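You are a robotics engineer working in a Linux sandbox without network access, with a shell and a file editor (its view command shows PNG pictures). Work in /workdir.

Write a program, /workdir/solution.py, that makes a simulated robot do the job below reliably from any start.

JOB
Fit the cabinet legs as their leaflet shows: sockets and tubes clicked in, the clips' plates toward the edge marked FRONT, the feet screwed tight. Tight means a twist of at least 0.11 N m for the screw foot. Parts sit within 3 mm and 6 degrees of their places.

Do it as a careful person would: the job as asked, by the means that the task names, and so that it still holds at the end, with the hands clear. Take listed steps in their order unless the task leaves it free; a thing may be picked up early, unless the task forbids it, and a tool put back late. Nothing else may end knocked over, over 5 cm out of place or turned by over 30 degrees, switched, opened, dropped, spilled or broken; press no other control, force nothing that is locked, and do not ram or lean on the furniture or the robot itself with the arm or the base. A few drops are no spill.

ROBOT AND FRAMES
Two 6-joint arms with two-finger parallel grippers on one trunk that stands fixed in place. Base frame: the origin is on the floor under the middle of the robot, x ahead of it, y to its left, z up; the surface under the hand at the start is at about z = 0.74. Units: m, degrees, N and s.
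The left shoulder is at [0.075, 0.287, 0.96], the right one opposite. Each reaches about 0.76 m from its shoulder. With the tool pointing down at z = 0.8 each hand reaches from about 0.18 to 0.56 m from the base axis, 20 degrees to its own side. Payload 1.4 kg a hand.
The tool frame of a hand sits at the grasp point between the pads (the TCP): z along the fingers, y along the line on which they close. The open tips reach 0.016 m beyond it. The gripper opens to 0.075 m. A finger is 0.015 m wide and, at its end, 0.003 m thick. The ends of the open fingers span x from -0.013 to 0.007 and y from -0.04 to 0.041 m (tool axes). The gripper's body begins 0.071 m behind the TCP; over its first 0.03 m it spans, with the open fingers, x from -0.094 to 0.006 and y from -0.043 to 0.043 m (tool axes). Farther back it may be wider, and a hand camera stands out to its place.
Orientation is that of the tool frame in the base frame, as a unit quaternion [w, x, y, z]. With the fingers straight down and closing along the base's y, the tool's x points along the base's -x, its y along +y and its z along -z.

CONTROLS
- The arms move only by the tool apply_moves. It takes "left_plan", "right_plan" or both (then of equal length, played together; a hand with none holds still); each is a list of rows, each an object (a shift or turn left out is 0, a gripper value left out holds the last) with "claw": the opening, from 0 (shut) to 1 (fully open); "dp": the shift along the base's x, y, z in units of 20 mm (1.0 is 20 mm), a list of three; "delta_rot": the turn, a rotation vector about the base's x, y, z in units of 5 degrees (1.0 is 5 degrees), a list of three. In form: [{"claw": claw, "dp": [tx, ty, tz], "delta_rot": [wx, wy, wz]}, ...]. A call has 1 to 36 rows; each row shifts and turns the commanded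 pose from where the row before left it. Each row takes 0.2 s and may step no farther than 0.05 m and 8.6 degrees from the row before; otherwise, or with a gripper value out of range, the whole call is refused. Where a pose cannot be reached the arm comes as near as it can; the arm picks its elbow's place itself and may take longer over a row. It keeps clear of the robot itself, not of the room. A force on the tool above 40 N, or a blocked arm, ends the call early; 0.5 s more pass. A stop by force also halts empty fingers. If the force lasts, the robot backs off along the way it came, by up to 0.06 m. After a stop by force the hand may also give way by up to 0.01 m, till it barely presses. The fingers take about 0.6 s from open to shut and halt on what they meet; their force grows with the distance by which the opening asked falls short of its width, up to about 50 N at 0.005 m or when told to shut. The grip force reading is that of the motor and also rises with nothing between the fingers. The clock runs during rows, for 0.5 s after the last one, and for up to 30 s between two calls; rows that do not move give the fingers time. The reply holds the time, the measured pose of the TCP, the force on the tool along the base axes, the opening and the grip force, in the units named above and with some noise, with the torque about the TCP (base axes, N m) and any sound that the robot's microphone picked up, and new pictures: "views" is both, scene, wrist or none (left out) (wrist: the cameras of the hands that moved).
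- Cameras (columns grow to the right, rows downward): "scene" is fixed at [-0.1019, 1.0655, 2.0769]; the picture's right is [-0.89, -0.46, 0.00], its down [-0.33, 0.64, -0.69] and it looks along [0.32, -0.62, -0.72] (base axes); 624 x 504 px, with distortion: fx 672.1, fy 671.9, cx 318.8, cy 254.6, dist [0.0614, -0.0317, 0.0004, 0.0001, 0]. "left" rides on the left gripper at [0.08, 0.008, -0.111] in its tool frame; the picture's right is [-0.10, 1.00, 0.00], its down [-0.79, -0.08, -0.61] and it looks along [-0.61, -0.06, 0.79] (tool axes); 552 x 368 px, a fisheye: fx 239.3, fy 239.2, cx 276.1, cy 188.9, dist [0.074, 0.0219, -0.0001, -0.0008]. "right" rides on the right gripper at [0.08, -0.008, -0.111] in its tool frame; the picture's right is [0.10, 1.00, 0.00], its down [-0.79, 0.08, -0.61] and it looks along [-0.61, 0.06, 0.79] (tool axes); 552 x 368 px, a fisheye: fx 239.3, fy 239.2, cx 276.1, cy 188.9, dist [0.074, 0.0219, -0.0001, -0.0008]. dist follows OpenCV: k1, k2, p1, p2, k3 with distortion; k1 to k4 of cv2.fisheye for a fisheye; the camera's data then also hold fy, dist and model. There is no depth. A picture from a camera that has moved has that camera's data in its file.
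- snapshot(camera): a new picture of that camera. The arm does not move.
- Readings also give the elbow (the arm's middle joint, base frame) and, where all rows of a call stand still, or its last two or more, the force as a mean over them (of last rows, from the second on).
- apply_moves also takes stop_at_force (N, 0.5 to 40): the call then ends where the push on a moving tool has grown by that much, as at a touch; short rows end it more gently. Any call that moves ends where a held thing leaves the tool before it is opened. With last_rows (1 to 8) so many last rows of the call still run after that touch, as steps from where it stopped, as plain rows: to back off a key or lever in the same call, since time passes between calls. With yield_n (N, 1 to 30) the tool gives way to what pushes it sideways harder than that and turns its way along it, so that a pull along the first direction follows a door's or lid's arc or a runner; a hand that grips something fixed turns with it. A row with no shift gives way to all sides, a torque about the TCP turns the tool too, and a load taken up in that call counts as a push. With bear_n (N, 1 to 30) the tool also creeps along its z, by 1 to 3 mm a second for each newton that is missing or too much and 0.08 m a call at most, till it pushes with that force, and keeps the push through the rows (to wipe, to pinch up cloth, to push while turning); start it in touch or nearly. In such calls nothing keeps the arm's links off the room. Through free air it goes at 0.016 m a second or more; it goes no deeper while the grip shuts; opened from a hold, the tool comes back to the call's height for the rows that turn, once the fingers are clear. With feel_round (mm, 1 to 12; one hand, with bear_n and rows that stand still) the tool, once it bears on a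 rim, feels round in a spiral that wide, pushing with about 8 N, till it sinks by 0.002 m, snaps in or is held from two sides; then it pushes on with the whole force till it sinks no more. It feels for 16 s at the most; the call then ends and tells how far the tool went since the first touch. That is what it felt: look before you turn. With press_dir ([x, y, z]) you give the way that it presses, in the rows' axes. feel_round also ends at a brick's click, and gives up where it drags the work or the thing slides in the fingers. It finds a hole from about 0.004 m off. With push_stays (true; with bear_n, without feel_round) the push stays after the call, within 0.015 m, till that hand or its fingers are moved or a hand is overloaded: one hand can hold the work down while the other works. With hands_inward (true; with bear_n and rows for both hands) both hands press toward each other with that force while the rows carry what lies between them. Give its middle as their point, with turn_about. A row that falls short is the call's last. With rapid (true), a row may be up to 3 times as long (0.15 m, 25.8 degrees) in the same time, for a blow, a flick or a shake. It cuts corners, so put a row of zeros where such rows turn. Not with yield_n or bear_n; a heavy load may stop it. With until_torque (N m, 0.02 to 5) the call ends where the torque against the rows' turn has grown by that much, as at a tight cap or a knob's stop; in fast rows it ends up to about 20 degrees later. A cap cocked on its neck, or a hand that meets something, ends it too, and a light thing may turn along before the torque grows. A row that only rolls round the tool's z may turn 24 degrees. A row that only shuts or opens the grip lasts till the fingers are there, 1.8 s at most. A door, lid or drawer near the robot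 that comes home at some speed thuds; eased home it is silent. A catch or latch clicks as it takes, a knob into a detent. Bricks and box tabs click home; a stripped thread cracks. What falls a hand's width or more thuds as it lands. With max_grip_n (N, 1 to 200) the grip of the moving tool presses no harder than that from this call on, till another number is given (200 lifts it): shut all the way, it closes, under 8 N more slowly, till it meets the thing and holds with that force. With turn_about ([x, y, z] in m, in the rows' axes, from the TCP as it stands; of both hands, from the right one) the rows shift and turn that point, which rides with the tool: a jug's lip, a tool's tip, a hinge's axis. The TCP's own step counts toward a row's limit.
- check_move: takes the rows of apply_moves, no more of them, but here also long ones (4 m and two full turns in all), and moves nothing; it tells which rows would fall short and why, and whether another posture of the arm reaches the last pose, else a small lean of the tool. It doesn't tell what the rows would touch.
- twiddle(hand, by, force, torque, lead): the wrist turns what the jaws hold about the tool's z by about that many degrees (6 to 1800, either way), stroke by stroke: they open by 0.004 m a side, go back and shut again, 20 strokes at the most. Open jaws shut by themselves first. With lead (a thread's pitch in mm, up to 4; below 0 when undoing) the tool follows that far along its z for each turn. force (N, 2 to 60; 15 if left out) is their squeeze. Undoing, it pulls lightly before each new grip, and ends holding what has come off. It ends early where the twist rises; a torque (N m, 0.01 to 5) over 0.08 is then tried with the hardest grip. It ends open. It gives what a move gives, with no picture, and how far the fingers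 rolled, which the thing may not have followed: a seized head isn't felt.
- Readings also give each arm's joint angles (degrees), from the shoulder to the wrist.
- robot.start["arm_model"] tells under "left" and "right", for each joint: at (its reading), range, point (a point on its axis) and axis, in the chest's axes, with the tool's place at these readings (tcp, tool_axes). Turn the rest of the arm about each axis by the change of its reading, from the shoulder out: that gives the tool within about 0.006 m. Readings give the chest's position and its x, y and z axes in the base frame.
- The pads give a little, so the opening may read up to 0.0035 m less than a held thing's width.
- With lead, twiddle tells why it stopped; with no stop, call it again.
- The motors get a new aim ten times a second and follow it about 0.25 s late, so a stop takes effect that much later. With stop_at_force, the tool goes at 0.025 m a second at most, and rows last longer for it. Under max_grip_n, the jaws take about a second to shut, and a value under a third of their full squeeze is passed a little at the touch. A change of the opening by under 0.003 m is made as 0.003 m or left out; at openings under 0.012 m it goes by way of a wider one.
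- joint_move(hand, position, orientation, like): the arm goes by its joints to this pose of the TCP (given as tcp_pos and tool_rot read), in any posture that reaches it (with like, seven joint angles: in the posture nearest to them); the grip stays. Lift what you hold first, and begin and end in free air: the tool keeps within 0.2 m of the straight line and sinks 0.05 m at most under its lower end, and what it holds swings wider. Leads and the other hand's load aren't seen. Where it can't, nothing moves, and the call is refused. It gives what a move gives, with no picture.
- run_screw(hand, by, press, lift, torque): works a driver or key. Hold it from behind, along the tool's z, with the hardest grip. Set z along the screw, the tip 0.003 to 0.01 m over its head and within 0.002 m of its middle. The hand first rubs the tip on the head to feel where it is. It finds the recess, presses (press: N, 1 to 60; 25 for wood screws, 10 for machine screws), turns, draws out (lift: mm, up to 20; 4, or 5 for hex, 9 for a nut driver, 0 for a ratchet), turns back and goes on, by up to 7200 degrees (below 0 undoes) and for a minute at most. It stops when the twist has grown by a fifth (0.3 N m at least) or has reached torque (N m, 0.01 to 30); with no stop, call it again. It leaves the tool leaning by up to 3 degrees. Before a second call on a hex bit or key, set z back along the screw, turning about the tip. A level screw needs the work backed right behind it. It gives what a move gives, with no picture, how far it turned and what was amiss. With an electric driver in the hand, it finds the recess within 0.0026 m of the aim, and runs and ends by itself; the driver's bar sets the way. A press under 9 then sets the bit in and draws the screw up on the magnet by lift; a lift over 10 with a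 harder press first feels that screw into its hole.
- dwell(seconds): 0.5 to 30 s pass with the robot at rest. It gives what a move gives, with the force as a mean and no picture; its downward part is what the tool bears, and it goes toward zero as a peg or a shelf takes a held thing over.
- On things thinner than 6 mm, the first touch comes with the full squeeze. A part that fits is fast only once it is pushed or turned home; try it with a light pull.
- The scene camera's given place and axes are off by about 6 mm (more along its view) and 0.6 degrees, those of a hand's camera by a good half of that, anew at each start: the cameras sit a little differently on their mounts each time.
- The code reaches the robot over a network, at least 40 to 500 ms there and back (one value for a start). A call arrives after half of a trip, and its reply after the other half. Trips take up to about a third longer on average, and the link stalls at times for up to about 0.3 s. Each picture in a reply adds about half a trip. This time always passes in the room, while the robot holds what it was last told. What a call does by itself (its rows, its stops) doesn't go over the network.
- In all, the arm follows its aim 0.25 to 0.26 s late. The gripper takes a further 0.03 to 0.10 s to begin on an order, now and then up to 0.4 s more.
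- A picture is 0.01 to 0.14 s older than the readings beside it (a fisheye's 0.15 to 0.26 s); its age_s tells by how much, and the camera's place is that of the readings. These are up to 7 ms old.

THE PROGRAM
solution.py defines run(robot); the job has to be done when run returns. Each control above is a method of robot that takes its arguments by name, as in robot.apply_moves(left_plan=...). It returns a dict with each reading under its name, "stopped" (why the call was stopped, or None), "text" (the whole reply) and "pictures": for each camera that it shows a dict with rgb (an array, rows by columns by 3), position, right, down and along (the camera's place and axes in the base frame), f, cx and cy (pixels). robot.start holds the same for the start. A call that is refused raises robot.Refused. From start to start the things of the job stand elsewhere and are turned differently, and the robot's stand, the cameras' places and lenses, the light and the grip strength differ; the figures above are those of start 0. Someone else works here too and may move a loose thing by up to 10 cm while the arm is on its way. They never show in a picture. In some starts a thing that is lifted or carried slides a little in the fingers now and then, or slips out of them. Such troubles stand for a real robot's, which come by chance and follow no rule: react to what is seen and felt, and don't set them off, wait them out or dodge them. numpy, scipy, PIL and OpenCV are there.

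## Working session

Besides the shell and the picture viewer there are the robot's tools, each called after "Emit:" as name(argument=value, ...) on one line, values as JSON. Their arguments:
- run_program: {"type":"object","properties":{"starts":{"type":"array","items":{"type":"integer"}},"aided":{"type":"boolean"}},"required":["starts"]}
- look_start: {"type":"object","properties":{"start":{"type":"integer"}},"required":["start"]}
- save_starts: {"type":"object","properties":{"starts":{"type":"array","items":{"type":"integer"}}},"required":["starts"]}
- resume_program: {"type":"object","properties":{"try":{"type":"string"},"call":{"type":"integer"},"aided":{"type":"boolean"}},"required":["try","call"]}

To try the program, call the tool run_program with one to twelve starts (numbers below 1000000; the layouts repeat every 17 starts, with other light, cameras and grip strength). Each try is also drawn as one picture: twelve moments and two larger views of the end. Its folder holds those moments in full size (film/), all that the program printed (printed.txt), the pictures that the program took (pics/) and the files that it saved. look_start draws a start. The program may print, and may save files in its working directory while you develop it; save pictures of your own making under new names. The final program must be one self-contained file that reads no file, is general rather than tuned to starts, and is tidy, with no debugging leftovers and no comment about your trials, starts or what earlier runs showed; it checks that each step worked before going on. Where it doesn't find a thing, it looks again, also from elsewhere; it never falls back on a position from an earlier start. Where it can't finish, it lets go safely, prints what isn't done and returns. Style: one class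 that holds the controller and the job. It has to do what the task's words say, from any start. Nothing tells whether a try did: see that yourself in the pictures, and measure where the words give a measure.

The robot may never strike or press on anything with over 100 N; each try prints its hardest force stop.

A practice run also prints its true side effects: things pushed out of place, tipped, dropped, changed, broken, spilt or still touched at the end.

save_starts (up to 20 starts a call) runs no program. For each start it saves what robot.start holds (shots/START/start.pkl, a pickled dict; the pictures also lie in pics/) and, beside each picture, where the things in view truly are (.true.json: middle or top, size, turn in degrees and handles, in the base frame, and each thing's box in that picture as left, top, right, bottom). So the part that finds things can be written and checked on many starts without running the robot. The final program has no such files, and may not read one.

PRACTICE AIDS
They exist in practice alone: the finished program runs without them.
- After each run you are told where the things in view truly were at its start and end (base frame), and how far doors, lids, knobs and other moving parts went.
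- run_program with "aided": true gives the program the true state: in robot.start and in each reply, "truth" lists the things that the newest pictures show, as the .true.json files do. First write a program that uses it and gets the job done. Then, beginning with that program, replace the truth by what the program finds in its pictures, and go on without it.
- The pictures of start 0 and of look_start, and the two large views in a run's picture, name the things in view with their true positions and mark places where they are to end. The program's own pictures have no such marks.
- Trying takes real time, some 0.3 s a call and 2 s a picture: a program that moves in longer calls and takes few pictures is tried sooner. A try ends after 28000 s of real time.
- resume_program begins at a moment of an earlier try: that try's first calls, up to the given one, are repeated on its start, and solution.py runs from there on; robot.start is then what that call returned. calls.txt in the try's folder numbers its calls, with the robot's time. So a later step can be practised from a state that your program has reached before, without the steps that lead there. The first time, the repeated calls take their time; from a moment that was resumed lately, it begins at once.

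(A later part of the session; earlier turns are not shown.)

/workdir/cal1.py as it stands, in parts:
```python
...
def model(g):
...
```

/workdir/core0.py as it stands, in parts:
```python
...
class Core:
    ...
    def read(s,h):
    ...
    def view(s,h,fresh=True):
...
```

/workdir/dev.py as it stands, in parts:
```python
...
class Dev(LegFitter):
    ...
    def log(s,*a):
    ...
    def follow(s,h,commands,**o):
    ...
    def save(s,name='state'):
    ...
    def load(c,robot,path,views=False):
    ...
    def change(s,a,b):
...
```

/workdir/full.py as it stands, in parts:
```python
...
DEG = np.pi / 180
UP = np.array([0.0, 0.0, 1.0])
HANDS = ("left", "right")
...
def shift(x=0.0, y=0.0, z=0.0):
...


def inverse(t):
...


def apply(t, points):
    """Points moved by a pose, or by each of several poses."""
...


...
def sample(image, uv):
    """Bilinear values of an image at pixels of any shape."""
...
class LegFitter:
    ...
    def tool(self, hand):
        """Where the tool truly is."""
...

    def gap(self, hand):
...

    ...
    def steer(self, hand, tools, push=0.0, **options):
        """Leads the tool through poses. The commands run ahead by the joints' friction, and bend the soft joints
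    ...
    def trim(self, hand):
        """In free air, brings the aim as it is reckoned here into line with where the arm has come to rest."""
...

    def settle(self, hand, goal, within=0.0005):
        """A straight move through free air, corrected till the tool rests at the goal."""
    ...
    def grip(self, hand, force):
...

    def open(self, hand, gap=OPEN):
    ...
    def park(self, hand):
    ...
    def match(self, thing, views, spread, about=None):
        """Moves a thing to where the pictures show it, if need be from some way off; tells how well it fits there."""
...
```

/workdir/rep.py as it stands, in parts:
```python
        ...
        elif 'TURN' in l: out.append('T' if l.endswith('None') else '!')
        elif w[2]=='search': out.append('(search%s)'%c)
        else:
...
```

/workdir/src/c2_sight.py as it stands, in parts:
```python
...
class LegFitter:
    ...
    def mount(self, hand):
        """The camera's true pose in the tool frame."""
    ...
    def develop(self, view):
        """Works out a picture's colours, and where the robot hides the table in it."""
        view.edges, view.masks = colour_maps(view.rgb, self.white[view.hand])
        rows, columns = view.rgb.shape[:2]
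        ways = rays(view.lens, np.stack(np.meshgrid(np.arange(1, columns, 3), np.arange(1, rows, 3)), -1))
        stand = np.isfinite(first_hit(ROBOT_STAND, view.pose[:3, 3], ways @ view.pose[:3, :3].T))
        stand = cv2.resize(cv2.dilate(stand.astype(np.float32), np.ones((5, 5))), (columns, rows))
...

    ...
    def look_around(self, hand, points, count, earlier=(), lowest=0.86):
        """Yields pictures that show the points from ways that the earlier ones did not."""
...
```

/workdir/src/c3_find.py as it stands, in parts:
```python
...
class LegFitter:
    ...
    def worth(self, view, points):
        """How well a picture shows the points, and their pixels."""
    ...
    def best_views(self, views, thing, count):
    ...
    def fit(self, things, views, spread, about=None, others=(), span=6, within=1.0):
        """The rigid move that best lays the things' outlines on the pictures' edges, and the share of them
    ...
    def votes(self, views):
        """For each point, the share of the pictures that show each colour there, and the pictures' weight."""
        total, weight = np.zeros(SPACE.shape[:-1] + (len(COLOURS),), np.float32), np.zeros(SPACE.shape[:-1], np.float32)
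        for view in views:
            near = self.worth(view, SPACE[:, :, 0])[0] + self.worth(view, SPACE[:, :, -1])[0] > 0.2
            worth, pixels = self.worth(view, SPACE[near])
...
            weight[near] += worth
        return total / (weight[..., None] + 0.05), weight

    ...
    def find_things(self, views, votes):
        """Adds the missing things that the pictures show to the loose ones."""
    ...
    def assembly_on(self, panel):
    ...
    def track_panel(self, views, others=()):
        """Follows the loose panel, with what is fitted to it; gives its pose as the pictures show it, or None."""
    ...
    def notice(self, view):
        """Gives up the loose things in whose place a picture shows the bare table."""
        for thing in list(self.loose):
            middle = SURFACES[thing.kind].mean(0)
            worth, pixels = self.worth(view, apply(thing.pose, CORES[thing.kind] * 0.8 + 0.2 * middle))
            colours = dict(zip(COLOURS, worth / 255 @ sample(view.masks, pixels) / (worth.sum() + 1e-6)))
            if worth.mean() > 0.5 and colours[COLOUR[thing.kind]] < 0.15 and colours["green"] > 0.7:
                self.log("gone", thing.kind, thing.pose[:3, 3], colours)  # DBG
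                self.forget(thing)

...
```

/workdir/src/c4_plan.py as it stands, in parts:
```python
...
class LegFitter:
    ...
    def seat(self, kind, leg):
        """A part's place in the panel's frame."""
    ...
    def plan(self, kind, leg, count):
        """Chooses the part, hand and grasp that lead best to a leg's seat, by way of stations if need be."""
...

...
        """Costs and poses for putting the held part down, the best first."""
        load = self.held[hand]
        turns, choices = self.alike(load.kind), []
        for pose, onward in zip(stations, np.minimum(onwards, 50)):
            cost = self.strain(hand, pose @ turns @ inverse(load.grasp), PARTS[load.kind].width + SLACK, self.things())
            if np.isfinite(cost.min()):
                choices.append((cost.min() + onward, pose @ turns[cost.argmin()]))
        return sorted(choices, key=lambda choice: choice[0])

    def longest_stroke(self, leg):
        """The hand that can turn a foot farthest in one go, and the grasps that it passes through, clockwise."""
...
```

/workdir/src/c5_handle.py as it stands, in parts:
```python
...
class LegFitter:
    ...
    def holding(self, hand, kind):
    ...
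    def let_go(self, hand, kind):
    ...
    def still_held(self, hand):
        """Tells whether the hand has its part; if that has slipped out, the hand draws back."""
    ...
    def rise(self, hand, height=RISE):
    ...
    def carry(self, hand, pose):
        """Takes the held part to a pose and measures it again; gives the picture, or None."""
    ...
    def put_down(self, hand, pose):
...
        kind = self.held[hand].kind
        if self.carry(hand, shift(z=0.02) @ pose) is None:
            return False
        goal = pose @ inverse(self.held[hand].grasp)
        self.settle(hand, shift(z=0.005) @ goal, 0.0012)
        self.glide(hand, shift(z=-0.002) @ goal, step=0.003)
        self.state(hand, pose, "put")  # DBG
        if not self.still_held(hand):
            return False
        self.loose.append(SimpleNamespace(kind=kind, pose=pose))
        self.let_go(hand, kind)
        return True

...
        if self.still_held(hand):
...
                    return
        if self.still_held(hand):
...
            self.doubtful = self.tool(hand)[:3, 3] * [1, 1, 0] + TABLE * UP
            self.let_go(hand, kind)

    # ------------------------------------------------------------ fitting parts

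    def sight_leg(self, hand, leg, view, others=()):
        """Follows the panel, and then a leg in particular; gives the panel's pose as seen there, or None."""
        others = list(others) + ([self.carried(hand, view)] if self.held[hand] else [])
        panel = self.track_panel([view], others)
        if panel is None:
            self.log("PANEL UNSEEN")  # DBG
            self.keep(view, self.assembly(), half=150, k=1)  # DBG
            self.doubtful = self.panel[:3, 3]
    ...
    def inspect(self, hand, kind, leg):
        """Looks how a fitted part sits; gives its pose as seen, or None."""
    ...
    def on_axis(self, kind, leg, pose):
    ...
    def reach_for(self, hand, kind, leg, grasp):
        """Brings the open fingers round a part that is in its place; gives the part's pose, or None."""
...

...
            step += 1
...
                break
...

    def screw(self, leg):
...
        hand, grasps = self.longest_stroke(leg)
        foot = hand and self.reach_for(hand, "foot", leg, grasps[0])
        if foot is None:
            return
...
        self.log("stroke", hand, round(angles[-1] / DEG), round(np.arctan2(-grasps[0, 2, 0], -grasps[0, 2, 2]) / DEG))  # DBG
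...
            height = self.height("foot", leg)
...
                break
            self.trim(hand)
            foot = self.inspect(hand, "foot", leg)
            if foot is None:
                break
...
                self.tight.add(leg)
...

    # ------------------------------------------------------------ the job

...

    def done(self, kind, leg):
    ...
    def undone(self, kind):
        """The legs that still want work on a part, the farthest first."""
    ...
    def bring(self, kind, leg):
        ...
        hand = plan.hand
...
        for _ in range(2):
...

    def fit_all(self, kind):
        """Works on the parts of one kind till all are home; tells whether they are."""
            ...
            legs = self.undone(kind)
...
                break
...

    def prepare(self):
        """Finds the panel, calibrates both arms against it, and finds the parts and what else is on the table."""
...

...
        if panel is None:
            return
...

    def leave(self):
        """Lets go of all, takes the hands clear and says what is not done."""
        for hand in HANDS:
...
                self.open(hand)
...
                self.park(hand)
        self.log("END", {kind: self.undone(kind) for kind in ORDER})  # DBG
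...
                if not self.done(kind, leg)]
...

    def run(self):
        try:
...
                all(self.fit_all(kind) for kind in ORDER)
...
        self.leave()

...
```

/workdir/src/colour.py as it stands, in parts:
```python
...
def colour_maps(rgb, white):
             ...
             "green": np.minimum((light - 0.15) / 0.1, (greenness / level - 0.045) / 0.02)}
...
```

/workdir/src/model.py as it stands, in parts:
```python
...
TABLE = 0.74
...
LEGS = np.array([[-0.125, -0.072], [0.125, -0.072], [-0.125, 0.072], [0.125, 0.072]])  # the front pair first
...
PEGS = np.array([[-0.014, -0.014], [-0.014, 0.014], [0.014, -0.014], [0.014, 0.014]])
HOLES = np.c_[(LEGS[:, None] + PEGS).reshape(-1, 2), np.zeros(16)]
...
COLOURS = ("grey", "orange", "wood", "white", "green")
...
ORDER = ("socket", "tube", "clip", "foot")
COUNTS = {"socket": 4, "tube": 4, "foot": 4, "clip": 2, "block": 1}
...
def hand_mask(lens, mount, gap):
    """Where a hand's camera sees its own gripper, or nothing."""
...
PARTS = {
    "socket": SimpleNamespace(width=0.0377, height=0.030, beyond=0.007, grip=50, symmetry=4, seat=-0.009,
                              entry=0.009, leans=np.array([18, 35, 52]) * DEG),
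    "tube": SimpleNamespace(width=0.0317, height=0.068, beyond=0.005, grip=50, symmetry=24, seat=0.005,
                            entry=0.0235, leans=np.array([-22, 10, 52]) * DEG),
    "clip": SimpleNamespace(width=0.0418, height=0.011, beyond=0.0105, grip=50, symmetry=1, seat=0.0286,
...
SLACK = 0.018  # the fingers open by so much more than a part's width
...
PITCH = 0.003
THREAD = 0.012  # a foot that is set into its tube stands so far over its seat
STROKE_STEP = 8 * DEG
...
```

```bash
cd /workdir
cat > ed.py <<'E'
def sub(f,a,b,n=1):
    f='/workdir/'+f;s=open(f).read(); assert s.count(a)>=1,(f,a); assert n==0 or s.count(a)==1,(f,a,s.count(a)); open(f,'w').write(s.replace(a,b))
def between(f,a,b,new):
    f='/workdir/'+f;s=open(f).read(); i=s.index(a); j=s.index(b,i+1) if b else len(s); open(f,'w').write(s[:i]+new+s[j:])
E
python3 - <<'E'
from ed import *
between('src/c5_handle.py','    def screw(self, leg):','    # ------------------------------------------------------------ the job','''    def stroke(self, hand, tools, heights, grip, push):
        """Grips a foot and turns it through the tool's poses, near its seat step by step till it resists.
        Gives the last step and whether it resisted; the fingers open before anything can turn it back."""
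        self.settle(hand, tools[1], 0.0015)
        free, step, resistance = self.reply[hand + "_torque"][2], 1, 0.0
        self.grip(hand, grip)
        ahead = tools[2:][heights[2:] > 0.0012]
        if len(ahead) and self.holding(hand, "foot"):
            self.steer(hand, ahead, push, until_torque=0.3)
            step = np.argmin(np.linalg.norm(tools[:, :3, 1] - self.tool(hand)[:3, 1], axis=1))
        seen = []  # DBG
        while step + 1 < len(tools) and resistance < 0.35 and self.holding(hand, "foot"):
            step += 1
            if self.steer(hand, tools[step][None], push):
                break
            resistance = max(resistance + self.reply[hand + "_torque"][2] - free - 0.1, 0)
            seen.append(self.reply[hand + "_torque"][2])  # DBG
        self.log("   TURN h %.1f" % (heights[0] * 1e3), step * 8, "free", free, self.reply[hand + "_torque"][2], seen, self.reply[hand + "_force"], resistance >= 0.35 or None)  # DBG
        self.open(hand, PARTS["foot"].width + SLACK)
        return step, resistance >= 0.35

    def screw(self, leg):
        """Turns a foot stroke by stroke, till it is down and resists two grips running."""
        hand, grasps = self.longest_stroke(leg)
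        foot = hand and self.reach_for(hand, "foot", leg, grasps[0])
        if foot is None:
            return
        angles = STROKE_STEP * np.maximum(np.arange(len(grasps)) - 1, 0)
        self.log("stroke", hand, round(angles[-1] / DEG), round(np.arctan2(-grasps[0, 2, 0], -grasps[0, 2, 2]) / DEG))  # DBG
        resisted, seated = False, 0.0
        for count in range(6 + int(11 * np.pi / angles[-1])):
            height = self.height("foot", leg)
            drops = np.minimum(PITCH * angles / (2 * np.pi), max(height, 0))
            push = min(4 + 2 * count, 12) if height > THREAD - 0.0015 else 2
            step, resists = self.stroke(hand, shift(z=-drops) @ foot @ grasps, height - drops,
                                        min(15 + 1.5 * max(seated - 3, 0), 30), push)
            self.fitted["foot", leg] = self.fitted["foot", leg] @ shift(z=-drops[step])
            if self.steer(hand, shift(z=-drops[step]) @ foot @ grasps[step::-1]):
                break
            self.trim(hand)
            foot = self.inspect(hand, "foot", leg)
            if foot is None:
                break
            down = self.height("foot", leg) < 0.002
            if down and resists and resisted and angles[step] < 50 * DEG:
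                self.tight.add(leg)
                break
            resisted, seated = resists, seated + down * angles[step]
        self.let_go(hand, "foot")

''')
between('src/c5_handle.py','    def leave(self):',None,'''    def review(self):
        """Looks at the legs from both sides, and measures all fitted parts once more."""
        points = apply(self.panel, np.c_[LEGS, [0.04] * 4])
        views = [view for hand in HANDS for view in self.look_around(hand, points, 4)]
        panel = self.track_panel(views)
        if panel is None:
            return
        parts = self.assembly_on(panel)
        for (kind, leg), part in zip(list(self.fitted), parts[1:]):
            spread = [0.001, 0.001, 0.003, 0.005, 0.005, 0.1 * (kind == "clip")]
            move, support = self.fit([part], self.best_views(views, part, 5), spread, others=[
                other for other in parts + self.loose if other is not part])
            self.log("REVIEW", kind, leg, round(support, 2), self.change(panel @ self.seat(kind, leg), move @ part.pose))  # DBG
            if support > 0.45:
                self.fitted[kind, leg] = self.on_axis(kind, leg, inverse(panel) @ move @ part.pose)

    def leave(self):
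        """Lets go of all, takes the hands clear and says what is not done."""
        for hand in HANDS:
            self.unload(hand)
            if self.gap(hand) < 0.04:
                self.open(hand)
            if not self.park(hand):
                self.rise(hand, 0.06)
                self.park(hand)
        self.log("END", {kind: self.undone(kind) for kind in ORDER})  # DBG
        left = [f"{kind} of the {LEG_NAMES[leg]} leg" for kind in ORDER for leg in range(COUNTS[kind])
                if not self.done(kind, leg)]
        print("Not done: " + ", ".join(left) if left else "All four legs are fitted and tight.")

    def run(self):
        try:
            if not self.prepare():
                print("The panel or its front edge was not found.")
            elif all(self.fit_all(kind) for kind in ORDER):
                self.review()
                all(self.fit_all(kind) for kind in ORDER)
        except self.robot.Refused as refusal:
            print("A call was refused:", refusal)
        self.leave()


def run(robot):
    LegFitter(robot).run()
''')
sub('src/c5_handle.py','''    # ------------------------------------------------------------ fitting parts
''','''    def unload(self, hand):
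        """Puts down what a hand still holds: at a free place if there is a way to one, else on what is under it."""
        if self.still_held(hand):
            stations = self.stations(self.held[hand].kind, 200)
            for _, pose in self.best_stations(hand, stations, np.zeros(len(stations)))[:12]:
                if self.held[hand] and self.put_down(hand, pose):
                    return
        if self.still_held(hand):
            kind, depth = self.held[hand].kind, self.tool(hand)[2, 3] - TABLE
            self.follow(hand, [shift(z=-depth) @ self.aim[hand]], stop_at_force=15)
            self.doubtful = self.tool(hand)[:3, 3] * [1, 1, 0] + TABLE * UP
            self.let_go(hand, kind)

    # ------------------------------------------------------------ fitting parts
''')
sub('src/c5_handle.py','''        kind = self.held[hand].kind
        if self.carry(hand, shift(z=0.02) @ pose) is None:
            return
''','''        """Sets the held part down in this pose; tells whether it stands there."""
        kind = self.held[hand].kind
        if self.carry(hand, shift(z=0.02) @ pose) is None:
            return False
''')
sub('src/c5_handle.py','''        if self.still_held(hand):
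            self.loose.append(SimpleNamespace(kind=kind, pose=pose))
            self.let_go(hand, kind)
''','''        if not self.still_held(hand):
            return False
        self.loose.append(SimpleNamespace(kind=kind, pose=pose))
        self.let_go(hand, kind)
        return True
''')
sub('src/c5_handle.py','stations = self.best_stations(hand, plan)','stations = self.best_stations(hand, plan.stations, plan.onward)')
sub('src/c5_handle.py','''                self.put_down(hand, pose)
        return True
''','''                self.put_down(hand, pose)
        self.unload(hand)
        return True
''')
sub('src/c5_handle.py','if not legs or any(self.held.values()) or setbacks > 5:','if not legs or setbacks > 5:')
sub('src/c4_plan.py','def best_stations(self, hand, plan):','def best_stations(self, hand, stations, onwards):')
sub('src/c4_plan.py','zip(plan.stations, np.minimum(plan.onward, 50))','zip(stations, np.minimum(onwards, 50))')
sub('src/model.py','PEGS = np.array','LEG_NAMES = ("first front", "second front", "first back", "second back")\nPEGS = np.array')
sub('src/colour.py','return edges, np.clip(np.stack([masks[colour] for colour in COLOURS], -1), 0, 1)','return edges, (255 * np.clip(np.stack([masks[colour] for colour in COLOURS], -1), 0, 1)).astype(np.uint8)')
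sub('src/c3_find.py','total[near] += worth[..., None] * sample(view.masks, pixels)','total[near] += worth[..., None] / 255 * sample(view.masks, pixels)')
sub('src/c3_find.py','worth @ sample(view.masks, pixels) / (worth.sum() + 1e-6)','worth / 255 @ sample(view.masks, pixels) / (worth.sum() + 1e-6)')
sub('src/c2_sight.py','view.blind = np.maximum(stand, hand_mask(view.lens, self.mount(view.hand), view.gap))','view.blind = (stand + hand_mask(view.lens, self.mount(view.hand), view.gap) > 0.5).astype(np.uint8)')
E
python3 build.py && cat > solution.py <<'E'
import sys,os;sys.path.insert(0,'/workdir')
from dev import *
def run(robot):
    s=Dev(robot)
    try: s.run()
    finally: s.save()
E
cp solution.py drv_full.py; python3 -c "import dev"; python3 - <<'E'
import sys;sys.path.insert(0,'/workdir')
from dev import *
s=Dev.load(None,'/workdir/sets/f34.pkl',views=True)
t=time.time();s.loose=[];v,w=s.votes(s.views);print(time.time()-t)
import cProfile,pstats,resource
cProfile.run('s.find_things(s.views,v)','/tmp/p');pstats.Stats('/tmp/p').sort_stats('cumtime').print_stats(14)
print(len(s.views),len(s.loose),resource.getrusage(0).ru_maxrss/1e3)
E
```

```text
1.5645768642425537
Fri Jan  1 00:39:52 2027    /tmp/p

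         21570358 function calls (21570163 primitive calls) in 35.218 seconds

   Ordered by: cumulative time
   List reduced from 238 to 14 due to restriction <14>

   ncalls  tottime  percall  cumtime  percall filename:lineno(function)
        1    0.000    0.000   35.218   35.218 {built-in method builtins.exec}
        1    0.000    0.000   35.218   35.218 <string>:1(<module>)
        1    0.003    0.003   35.218   35.218 /workdir/full.py:1156(find_things)
     8104    1.076    0.000   21.968    0.003 /workdir/full.py:1020(contour)
        4    0.083    0.021   16.902    4.225 /workdir/full.py:1175(find_pegs)
     8104    2.687    0.000   15.536    0.002 /workdir/full.py:288(outline)
      242    0.011    0.000   12.338    0.051 /workdir/full.py:1089(refine)
      242    0.628    0.003   11.298    0.047 /workdir/full.py:1040(fit)
        5    0.056    0.011    5.884    1.177 /workdir/full.py:1118(proposals)
    81646    0.838    0.000    5.879    0.000 /workdir/full.py:298(circle)
     1912    0.063    0.000    4.842    0.003 {built-in method builtins.sum}
     1872    0.024    0.000    4.778    0.003 /workdir/full.py:1133(<genexpr>)
     1697    4.754    0.003    4.754    0.003 {filter2D}
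    41410    3.095    0.000    4.217    0.000 /workdir/full.py:267(first_hit)


44 15 461.252
```

Emit:
run_program(starts=[56,57,58,59,60,61], aided=true)

```text
start 56: the program ran to its end; ended at 1726 s after 864 calls; force stops 0; side effects: none; picture: runs/028_start56/film.png
truly, at the start (base frame, m): cabinet floor panel middle [0.364, -0.15, 0.749], turned -90.0 degrees; plinth clip middle [0.213, 0.158, 0.751], turned -88.0 degrees; plinth clip middle [0.221, 0.079, 0.751], turned -73.0 degrees; leg socket middle [0.585, 0.153, 0.759], turned -133.0 degrees; leg tube middle [0.412, 0.074, 0.756], turned 53.0 degrees; screw foot middle [0.305, -0.55, 0.759], turned -92.0 degrees; leg socket middle [0.507, -0.532, 0.759], turned -51.0 degrees; leg tube middle [0.399, 0.183, 0.756], turned -113.0 degrees; screw foot middle [0.234, -0.477, 0.759], turned 97.0 degrees; leg socket middle [0.488, 0.067, 0.759], turned -87.0 degrees; leg tube middle [0.321, 0.096, 0.756], turned -131.0 degrees; screw foot middle [0.243, -0.362, 0.759], turned -5.0 degrees; leg socket middle [0.563, -0.437, 0.759], turned 89.0 degrees; leg tube middle [0.328, 0.17, 0.782], turned -91.0 degrees; screw foot middle [0.399, -0.567, 0.759], turned -38.0 degrees; thick pine block middle [0.345, -0.43, 0.753], turned -90.0 degrees
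truly, at the end (base frame, m): cabinet floor panel middle [0.363, -0.149, 0.749], turned -90.0 degrees; plinth clip middle [0.285, -0.025, 0.797], turned -90.0 degrees; plinth clip middle [0.284, -0.274, 0.797], turned -91.0 degrees; leg socket middle [0.437, -0.025, 0.768], turned -90.0 degrees; leg tube middle [0.292, -0.025, 0.805], turned 136.0 degrees; screw foot middle [0.292, -0.274, 0.847], turned 1.0 degrees; leg socket middle [0.292, -0.024, 0.767], turned 180.0 degrees; leg tube middle [0.437, -0.025, 0.805], turned 46.0 degrees; screw foot middle [0.293, -0.025, 0.847], turned 174.0 degrees; leg socket middle [0.291, -0.274, 0.767], turned 180.0 degrees; leg tube middle [0.292, -0.274, 0.805], turned 90.0 degrees; screw foot middle [0.437, -0.026, 0.847], turned 27.0 degrees; leg socket middle [0.435, -0.275, 0.767], turned 180.0 degrees; leg tube middle [0.435, -0.275, 0.805], turned 152.0 degrees; screw foot middle [0.435, -0.275, 0.846], turned 24.0 degrees; thick pine block middle [0.345, -0.43, 0.753], turned -90.0 degrees
All four legs are fitted and tight.

start 57: the program ran to its end; ended at 3816 s after 1446 calls; force stops 1, the hardest at 46 N; side effects: wl foot1 on the floor; picture: runs/028_start57/film.png
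truly, at the start (base frame, m): cabinet floor panel middle [0.394, -0.055, 0.749], turned -82.0 degrees; plinth clip middle [0.22, 0.289, 0.751], turned -25.0 degrees; plinth clip middle [0.254, 0.189, 0.751], turned -100.0 degrees; leg socket middle [0.597, 0.26, 0.759], turned -98.0 degrees; leg tube middle [0.399, 0.163, 0.782], turned -88.0 degrees; screw foot middle [0.209, -0.43, 0.759], turned -47.0 degrees; leg socket middle [0.577, -0.428, 0.759], turned 143.0 degrees; leg tube middle [0.411, 0.31, 0.782], turned -78.0 degrees; screw foot middle [0.355, -0.441, 0.757], turned -82.0 degrees; leg socket middle [0.502, 0.202, 0.759], turned -89.0 degrees; leg tube middle [0.396, 0.23, 0.782], turned -104.0 degrees; screw foot middle [0.228, -0.328, 0.759], turned -123.0 degrees; leg socket middle [0.456, -0.285, 0.759], turned 90.0 degrees; leg tube middle [0.307, 0.255, 0.756], turned 168.0 degrees; screw foot middle [0.378, -0.317, 0.766], turned -83.0 degrees; thick pine block middle [0.343, -0.362, 0.753], turned -83.0 degrees
truly, at the end (base frame, m): cabinet floor panel middle [0.393, -0.054, 0.749], turned -83.0 degrees; plinth clip middle [0.321, 0.111, 0.852], turned -138.0 degrees; plinth clip middle [0.331, -0.187, 0.797], turned -83.0 degrees; leg socket middle [0.45, 0.08, 0.767], turned -173.0 degrees; leg tube middle [0.481, -0.168, 0.805], turned 177.0 degrees; screw foot middle [0.481, -0.168, 0.846], turned -38.0 degrees; leg socket middle [0.338, -0.186, 0.767], turned -83.0 degrees; leg tube middle [0.338, -0.186, 0.805], turned -175.0 degrees; screw foot middle [0.2, -0.246, 0.017], turned -99.0 degrees; leg socket middle [0.308, 0.071, 0.779], turned 88.0 degrees; leg tube middle [0.45, 0.08, 0.805], turned -97.0 degrees; screw foot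 middle [0.338, -0.186, 0.846], turned -145.0 degrees; leg socket middle [0.481, -0.168, 0.767], turned 97.0 degrees; leg tube middle [0.317, 0.084, 0.813], turned -55.0 degrees; screw foot middle [0.45, 0.08, 0.846], turned -97.0 degrees; green lever breaker middle [0.325, -0.54, 0.778], turned -93.0 degrees
Not done: foot of the first front leg

start 58: the program ran to its end; ended at 2273 s after 945 calls; force stops 1, the hardest at 42 N; side effects: none; picture: runs/028_start58/film.png
truly, at the start (base frame, m): cabinet floor panel middle [0.445, -0.097, 0.749], turned -90.0 degrees; plinth clip middle [0.282, 0.23, 0.751], turned -65.0 degrees; plinth clip middle [0.322, 0.114, 0.751], turned -88.0 degrees; leg socket middle [0.637, 0.222, 0.759], turned -115.0 degrees; leg tube middle [0.467, 0.113, 0.782], turned -72.0 degrees; screw foot middle [0.452, -0.51, 0.759], turned -117.0 degrees; leg socket middle [0.538, -0.445, 0.759], turned -154.0 degrees; leg tube middle [0.432, 0.241, 0.756], turned 32.0 degrees; screw foot middle [0.433, -0.429, 0.757], turned 169.0 degrees; leg socket middle [0.537, 0.137, 0.759], turned -93.0 degrees; leg tube middle [0.413, 0.142, 0.782], turned -84.0 degrees; screw foot middle [0.292, -0.487, 0.759], turned -34.0 degrees; leg socket middle [0.543, -0.324, 0.759], turned -77.0 degrees; leg tube middle [0.372, 0.223, 0.782], turned -95.0 degrees; screw foot middle [0.281, -0.319, 0.759], turned 97.0 degrees; thick pine block middle [0.39, -0.354, 0.753], turned -82.0 degrees
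truly, at the end (base frame, m): cabinet floor panel middle [0.443, -0.097, 0.749], turned -90.0 degrees; plinth clip middle [0.364, 0.028, 0.797], turned -90.0 degrees; plinth clip middle [0.364, -0.221, 0.797], turned -91.0 degrees; leg socket middle [0.516, 0.028, 0.767], turned -90.0 degrees; leg tube middle [0.516, 0.028, 0.805], turned 32.0 degrees; screw foot middle [0.371, 0.028, 0.847], turned 45.0 degrees; leg socket middle [0.516, -0.222, 0.767], turned 90.0 degrees; leg tube middle [0.372, -0.221, 0.805], turned 111.0 degrees; screw foot middle [0.372, -0.221, 0.847], turned 71.0 degrees; leg socket middle [0.372, -0.222, 0.767], turned -90.0 degrees; leg tube middle [0.516, -0.222, 0.805], turned 113.0 degrees; screw foot middle [0.516, -0.222, 0.846], turned -4.0 degrees; leg socket middle [0.372, 0.028, 0.767], turned 0.0 degrees; leg tube middle [0.371, 0.028, 0.805], turned -34.0 degrees; screw foot middle [0.516, 0.028, 0.847], turned 82.0 degrees; green lever breaker middle [0.375, -0.59, 0.778], turned -93.0 degrees
All four legs are fitted and tight.

start 59: the program ran to its end; ended at 1061 s after 526 calls; force stops 0; side effects: none; picture: runs/028_start59/film.png
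truly, at the start (base frame, m): cabinet floor panel middle [0.364, -0.15, 0.749], turned -90.0 degrees; plinth clip middle [0.231, 0.191, 0.751], turned -26.0 degrees; plinth clip middle [0.219, 0.082, 0.751], turned 86.0 degrees; leg socket middle [0.59, 0.181, 0.759], turned -108.0 degrees; leg tube middle [0.4, 0.059, 0.782], turned -54.0 degrees; screw foot middle [0.474, -0.52, 0.759], turned -97.0 degrees; leg socket middle [0.611, -0.453, 0.759], turned 121.0 degrees; leg tube middle [0.407, 0.13, 0.782], turned -82.0 degrees; screw foot middle [0.206, -0.53, 0.759], turned 26.0 degrees; leg socket middle [0.477, 0.112, 0.759], turned -70.0 degrees; leg tube middle [0.29, 0.058, 0.782], turned -84.0 degrees; screw foot middle [0.202, -0.245, 0.759], turned 19.0 degrees; leg socket middle [0.532, -0.36, 0.759], turned -86.0 degrees; leg tube middle [0.31, 0.165, 0.782], turned -65.0 degrees; screw foot middle [0.288, -0.558, 0.759], turned 59.0 degrees; green lever breaker middle [0.325, -0.64, 0.778], turned -93.0 degrees
truly, at the end (base frame, m): cabinet floor panel middle [0.363, -0.149, 0.749], turned -90.0 degrees; plinth clip middle [0.284, -0.024, 0.797], turned -90.0 degrees; leg socket middle [0.436, -0.024, 0.767], turned -90.0 degrees; leg tube middle [0.436, -0.274, 0.805], turned -72.0 degrees; screw foot middle [0.474, -0.52, 0.759], turned -97.0 degrees; leg socket middle [0.292, -0.024, 0.767], turned -90.0 degrees; leg tube middle [0.292, -0.024, 0.805], turned 156.0 degrees; screw foot middle [0.206, -0.53, 0.759], turned 26.0 degrees; leg socket middle [0.292, -0.274, 0.767], turned 90.0 degrees; leg tube middle [0.436, -0.024, 0.805], turned -41.0 degrees; screw foot middle [0.202, -0.245, 0.759], turned 19.0 degrees; leg socket middle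 [0.436, -0.274, 0.767], turned 0.0 degrees; leg tube middle [0.292, -0.274, 0.805], turned -67.0 degrees; screw foot middle [0.288, -0.558, 0.759], turned 59.0 degrees; thick pine block middle [0.345, -0.43, 0.753], turned -90.0 degrees; green lever breaker middle [0.325, -0.64, 0.778], turned -93.0 degrees
Not done: clip of the second front leg, foot of the first front leg, foot of the second front leg, foot of the first back leg, foot of the second back leg

start 60: the program ran to its end; ended at 3104 s after 1497 calls; force stops 0; side effects: none; picture: runs/028_start60/film.png
truly, at the start (base frame, m): cabinet floor panel middle [0.473, -0.165, 0.749], turned -94.0 degrees; plinth clip middle [0.336, 0.201, 0.751], turned -78.0 degrees; plinth clip middle [0.322, 0.075, 0.751], turned -144.0 degrees; leg socket middle [0.625, 0.167, 0.759], turned 164.0 degrees; leg tube middle [0.526, 0.089, 0.782], turned -83.0 degrees; screw foot middle [0.429, -0.559, 0.759], turned -146.0 degrees; leg socket middle [0.668, -0.471, 0.759], turned -167.0 degrees; leg tube middle [0.502, 0.19, 0.782], turned -120.0 degrees; screw foot middle [0.338, -0.539, 0.759], turned 95.0 degrees; leg socket middle [0.637, 0.08, 0.759], turned -168.0 degrees; leg tube middle [0.426, 0.078, 0.782], turned -93.0 degrees; screw foot middle [0.292, -0.311, 0.759], turned 42.0 degrees; leg socket middle [0.57, -0.486, 0.759], turned 110.0 degrees; leg tube middle [0.44, 0.18, 0.782], turned -104.0 degrees; screw foot middle [0.311, -0.4, 0.759], turned 28.0 degrees; thick pine block middle [0.445, -0.43, 0.753], turned -90.0 degrees
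truly, at the end (base frame, m): cabinet floor panel middle [0.471, -0.164, 0.749], turned -95.0 degrees; plinth clip middle [0.403, -0.033, 0.798], turned -94.0 degrees; plinth clip middle [0.383, -0.282, 0.797], turned -95.0 degrees; leg socket middle [0.411, -0.034, 0.767], turned 85.0 degrees; leg tube middle [0.39, -0.283, 0.805], turned -84.0 degrees; screw foot middle [0.411, -0.034, 0.847], turned -104.0 degrees; leg socket middle [0.534, -0.294, 0.767], turned -95.0 degrees; leg tube middle [0.411, -0.034, 0.805], turned -61.0 degrees; screw foot middle [0.534, -0.295, 0.847], turned 110.0 degrees; leg socket middle [0.39, -0.283, 0.767], turned 85.0 degrees; leg tube middle [0.554, -0.045, 0.805], turned -155.0 degrees; screw foot middle [0.554, -0.045, 0.846], turned 71.0 degrees; leg socket middle [0.554, -0.045, 0.767], turned 175.0 degrees; leg tube middle [0.534, -0.295, 0.805], turned -166.0 degrees; screw foot middle [0.391, -0.283, 0.847], turned -105.0 degrees; thick pine block middle [0.445, -0.43, 0.753], turned -90.0 degrees
All four legs are fitted and tight.

start 61: the program ran to its end; ended at 2278 s after 1081 calls; force stops 0; side effects: none; picture: runs/028_start61/film.png
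truly, at the start (base frame, m): cabinet floor panel middle [0.414, -0.2, 0.749], turned -90.0 degrees; plinth clip middle [0.278, 0.147, 0.751], turned -68.0 degrees; plinth clip middle [0.29, 0.017, 0.751], turned -81.0 degrees; leg socket middle [0.54, 0.121, 0.759], turned -76.0 degrees; leg tube middle [0.456, 0.012, 0.782], turned -60.0 degrees; screw foot middle [0.616, -0.476, 0.759], turned 6.0 degrees; leg socket middle [0.532, -0.585, 0.759], turned -74.0 degrees; leg tube middle [0.437, 0.108, 0.782], turned -122.0 degrees; screw foot middle [0.441, -0.62, 0.759], turned -89.0 degrees; leg socket middle [0.556, 0.025, 0.759], turned -16.0 degrees; leg tube middle [0.362, 0.019, 0.782], turned -92.0 degrees; screw foot middle [0.279, -0.492, 0.759], turned 66.0 degrees; leg socket middle [0.516, -0.464, 0.759], turned -161.0 degrees; leg tube middle [0.375, 0.107, 0.782], turned -96.0 degrees; screw foot middle [0.247, -0.312, 0.759], turned -96.0 degrees; green lever breaker middle [0.375, -0.69, 0.778], turned -93.0 degrees
truly, at the end (base frame, m): cabinet floor panel middle [0.414, -0.201, 0.749], turned -90.0 degrees; plinth clip middle [0.335, -0.076, 0.797], turned -90.0 degrees; plinth clip middle [0.336, -0.326, 0.798], turned -90.0 degrees; leg socket middle [0.343, -0.076, 0.767], turned 0.0 degrees; leg tube middle [0.487, -0.326, 0.805], turned -34.0 degrees; screw foot middle [0.344, -0.325, 0.847], turned 47.0 degrees; leg socket middle [0.487, -0.326, 0.767], turned 0.0 degrees; leg tube middle [0.343, -0.326, 0.805], turned 150.0 degrees; screw foot middle [0.487, -0.076, 0.846], turned -77.0 degrees; leg socket middle [0.343, -0.326, 0.767], turned 0.0 degrees; leg tube middle [0.487, -0.076, 0.805], turned -49.0 degrees; screw foot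 middle [0.487, -0.326, 0.847], turned 48.0 degrees; leg socket middle [0.487, -0.076, 0.767], turned 90.0 degrees; leg tube middle [0.343, -0.076, 0.805], turned -174.0 degrees; screw foot middle [0.343, -0.076, 0.847], turned -98.0 degrees; thick pine block middle [0.395, -0.48, 0.753], turned -90.0 degrees
All four legs are fitted and tight.
```

```bash
cd /workdir; python3 rep.py 028 | cut -c1-400; grep -o "^[0-9]* [0-9.]* [0-9:.]* python3" mon.log | sort -n | tail -1
```

```text
028_start56 
  socket3r30..s12 2l30.s12 1r30........s6 0r30.....s12
  tube3l-0 3r10.s18 2l50 2l10.s18 1l50 1r10.s6 0r-60 0r10.s12
  clip1r-0.. 0l-0..
  foot3r10.TTTTTT!! 2r10.TTTTTTTTT!! 1r10.TTTTTT!! 0r10.TTTTTT!!
  #864 1726s END {'socket': [], 'tube': [], 'clip': [], 'foot': []}
  #864 1726s saved state cpu 152 real 1897
028_start57 
  socket3r30.s12 2l30..s12 1r30.s12 0l30..s12
  tube3r30(PICK FAILED#209)(search#224) 3r30.s6 2l10.s12 1l30..s12 0l60(gone#325)(search#337) 0l90 0l50 0r10.s18
  clip1l-0 1r10... 0l-0.(STOP#467)(search#485)
  foot3r10.TTTTTT!! 2r30(STOP#600)(LOST#600)(search#614) 2r30.TTTTT!!!! 1r10.TTTTTT!! 0r60 0r10..........(search#925)(search#942)(search#960)(search#977)(search#995)(search#1012)(search#1029)(search#1046)(search#1063)(search#1080)(search#1098)(search#1115)(search#1133)(search#1150)(search#1167)(search#1184)(search#1202)(search#1219)(search#1236)(search#1253)(search#1270)(search#1287)(search#1304)(
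  #1446 3815s END {'socket': [], 'tube': [], 'clip': [], 'foot': [0]}
  #1446 3815s saved state cpu 256 real 3204
028_start58 
  socket2l30.s12 3r30.s12 0r30........s12 1l40.(STOP#236)s34
  tube2l20.s18 3r30.s12 0l10.s18 1l-50 1r10.s18
  clip0l10.. 1r10...
  foot2r30(search#437) 2r30.TTTTTTTTTTTTTTT!! 3r10..TTTTTTTTT!! 0r-10.TTTTTT!! 1r40 1r10.TTTTTT!!
  #945 2273s END {'socket': [], 'tube': [], 'clip': [], 'foot': []}
  #945 2273s saved state cpu 148 real 2384
028_start59 (search#99)
  socket2l30................ 2l30.s12 3r30.s12 0r30..s12 1r30...s12
  tube2r10.s12 3r10.s12 0l10..s18 1l-0 1r10.s12
  clip0l10.. 1l-0(gone#513)(search#525) 1NONE 1NONE 1NONE 1NONE 1NONE 1NONE
  #526 1060s END {'socket': [], 'tube': [], 'clip': [1], 'foot': [2, 3, 0, 1]}
  #526 1060s saved state cpu 163 real 1183
028_start60 
  socket2r30....(PANEL UNSEEN#142)(search#166) 2r30..s18 3r50(search#209) 3r50.s24 0l30...s12 1l50..(STOP#312)s29
  tube2r30.s12 3l-20 3r20.s18 0l10.s12 1l30 1r10.s18
  clip0l10... 1r10..
  foot2r30(PANEL UNSEEN#544)(search#563) 2r30 2r30 2r30 2r30 2r30.(PANEL UNSEEN#645)(search#657)(PANEL UNSEEN#670)(search#682)(PANEL UNSEEN#685)(search#697)(PANEL UNSEEN#700)(search#712)(PANEL UNSEEN#727)(search#739)(PANEL UNSEEN#742)(search#754)(PANEL UNSEEN#757)(search#769)(PANEL UNSEEN#772)(search#784)(PANEL UNSEEN#787)(search#799)(PANEL UNSEEN#810)(search#822)TTTTTTTTTTTTTTTTTTTT!! 3r20.TTTTTT
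  #1497 3104s END {'socket': [], 'tube': [], 'clip': [], 'foot': []}
  #1497 3104s saved state cpu 252 real 2940
028_start61 (search#97)
  socket2r30.s12 3r30..s18 0l30................ 0r30...s12 1r30.....s12
  tube2r10.s24 3r10.s18 0l10.s24 1l30 1r10.s12
  clip0l10.. 1r10..
  foot2r10.TTTTTT!!! 3r10.TTTTTT!! 0r10.TTTTTT!! 1r30.TTTTTT!!
  #1081 2278s END {'socket': [], 'tube': [], 'clip': [], 'foot': []}
  #1081 2278s saved state cpu 148 real 2483
523680 41.5 0:35.45 python3
```

```bash
cd /workdir; sed -i "s/elif w\[2\]=='search': out.append('(search%s)'%c)/elif w[2]=='search': out.append('(search%s)'%c if sum('search' in o for o in out)<6 else 'S')/" rep.py; cat > seg.py <<'E'
import sys,glob,re
d=glob.glob('/workdir/runs/%s*start%s'%(sys.argv[1],sys.argv[2]))[0]
for l in open(d+'/dbg.txt'):
    m=re.match(r'#(\d+) \d+s (.*)',l)
    if m and int(sys.argv[3])<=int(m[1])<=int(sys.argv[4]) and (len(sys.argv)>5 or not re.match('panel|local',m[2])): print('#'+m[1],re.sub(r' +',' ',m[2])[:int(sys.argv[5]) if len(sys.argv)>5 else 250])
E
python3 seg.py 028 57 440 490 330; echo; python3 seg.py 028 57 585 616 330
```

```text
#440  push 18 [-2. -0.4 -2.4] [ -0.1 -0.4 -81.4] lag [-9.8 -3.1 -5.3] F [2.9, -2.2, 14.5] Tz 0.07 gap 0.0396 
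#441 load 0.66 -0.0 -0.1 -0.1 -0.1 0.2 -0.2
#441 panel 0.83 [-1.2 -2. -2. -0.3 0.1 0.2]
#441 local 0.76 0.1 0.1 -0.0 0.0 0.0 -0.0
#441  MISFIT clip [-0.2 -0. -0.7] [-45.5 -24. ] -0.2
#445 panel 0.8 [ 0.4 1.9 0.8 0.2 -0.2 -0.5]
#445 local 0.8 0.2 0.1 -0.1 -0.0 -0.0 0.0
#445 INSPECT clip 1 0.65 0.1 -0.0 -0.5 -0.0 0.0 0.0
#445 plan clip 0 left 0.3 -0
#449 pick left clip [0.2142 0.2949 0.7398] 0.77 0.6 -0.7 -0.5 -0.0 0.0 0.3
#452 lowered [ 0.8 -0. -0. ]
#455 load 0.66 0.4 -0.3 -0.9 0.3 -0.4 -0.6
#457 load 0.47 0.2 0.1 -0.6 0.8 0.6 -0.4
#457 panel 0.8 [-0.7 1.3 0.3 0.1 0.2 0.2]
#457 local 0.81 0.1 -0.0 0.0 -0.0 -0.0 -0.0
#464  start [-2.4 0.5 62.3] [-0.1 0.3 -0.1] lag [-0.8 -0.8 2.7] F [4.3, -4.9, 0.4] Tz -0.02 gap 0.0408 
#465  offered [-4.1 2.1 58.1] [0.4 0.8 0.1] lag [ 5.3 -1.9 -6.9] F [-3.2, 3.2, 12.5] Tz -0.13 gap 0.0408 
#466 load 0.6 -0.0 0.1 0.1 -0.0 -0.1 -0.1
#466 panel 0.74 [ 1. -1.1 -0.7 -0.3 0.3 -0.1]
#466 local 0.68 0.1 -0.0 0.0 -0.0 0.0 -0.0
#466  MISFIT clip [-3.7 3.1 58.6] [-4.8 3.6] 0.1
#467 STOP left [293.7 67.4 858.2] lag [0. 0. 0.] F [0.2, 1.4, 14.8] T [0.09, 0.12, 0.01] gap 0.0403 49.4 ['stops so far: 1, the hardest at 46 N', 'stopped in row 9 (left hand): the force on the tool passed its limit at 46 N (the readings are from after the stop); the commanded pose is now the mea']
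#467  push 6 [-5.8 0.9 48.9] [ -0.7 1.6 -81.3] lag [0. 0. 0.] F [0.2, 1.4, 14.8] Tz 0.01 gap 0.0403 ['stops so far: 1, the hardest at 46 N', 'stopped in row 9 (left hand): the force on the tool passed its limit at 46 N (the readings are from after the stop); the commanded']
#468 load 0.34 0.7 -0.6 1.3 -1.0 -3.1 -10.0
#472 panel 0.74 [ 0.1 -2. 0.4 0. 0.2 -0.3]
#472 local 0.66 0.0 0.1 -0.0 -0.0 0.0 -0.0
#472 INSPECT clip 0 0.19 0.0 0.0 0.0 0.0 0.0 0.0
#485 panel 0.73 [-0.8 1.2 0.7 0.1 0.1 0.3]
#485 search 0.17 6 {'socket': 0, 'tube': 0, 'foot': 0, 'clip': 0, 'block': 0}
#485 plan foot 3 right 0.1 10
#488 pick right foot [ 0.2114 -0.4291 0.7405] 0.74 0.7 0.6 0.2 0.0 -0.1 0.0
#490 lowered [-0.8 0.6 -1.3]

#588  TURN h -0.8 16 free 0.0 0.75 [0.75] [5.3, 0.0, 6.7] True
#591 panel 0.73 [-1.7 -0.2 0.3 -0.1 0. 0.1]
#591 local 0.73 -0.1 0.1 -0.0 0.0 -0.0 0.0
#591 INSPECT foot 3 0.74 0.1 0.0 -0.4 0.1 0.1 -0.0
#593 plan foot 2 right 2.0 30
#596 pick right foot [ 0.3786 -0.3152 0.7472] 0.6 0.2 -0.9 0.5 0.1 -0.1 0.0
#598 lowered [ 0.7 -0.6 0.3]
#600 STOP right [ 378.7 -319.5 822.4] lag [0. 0. 0.] F [0.4, -0.1, -0.1] T [0.0, 0.01, 0.02] gap 0.0179 0.2 ['stops so far: 1, the hardest at 46 N', 'stopped in row 5 (right hand): the held thing left the tool; the commanded pose is now the measured one']
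#600 LOST right [ 378.7 -319.5 822.4] lag [0. 0. 0.] F [0.4, -0.1, -0.1] T [0.0, 0.01, 0.02] gap 0.0179 0.2 ['stops so far: 1, the hardest at 46 N', 'stopped in row 5 (right hand): the held thing left the tool; the commanded pose is now the measured one']
#614 panel 0.73 [ 0.5 -0.5 -1. 0.1 -0.3 0.2]
#614 search 0.17 6 {'socket': 0, 'tube': 0, 'foot': 0, 'clip': 0, 'block': 0}
#614 plan foot 2 right 2.0 30
```

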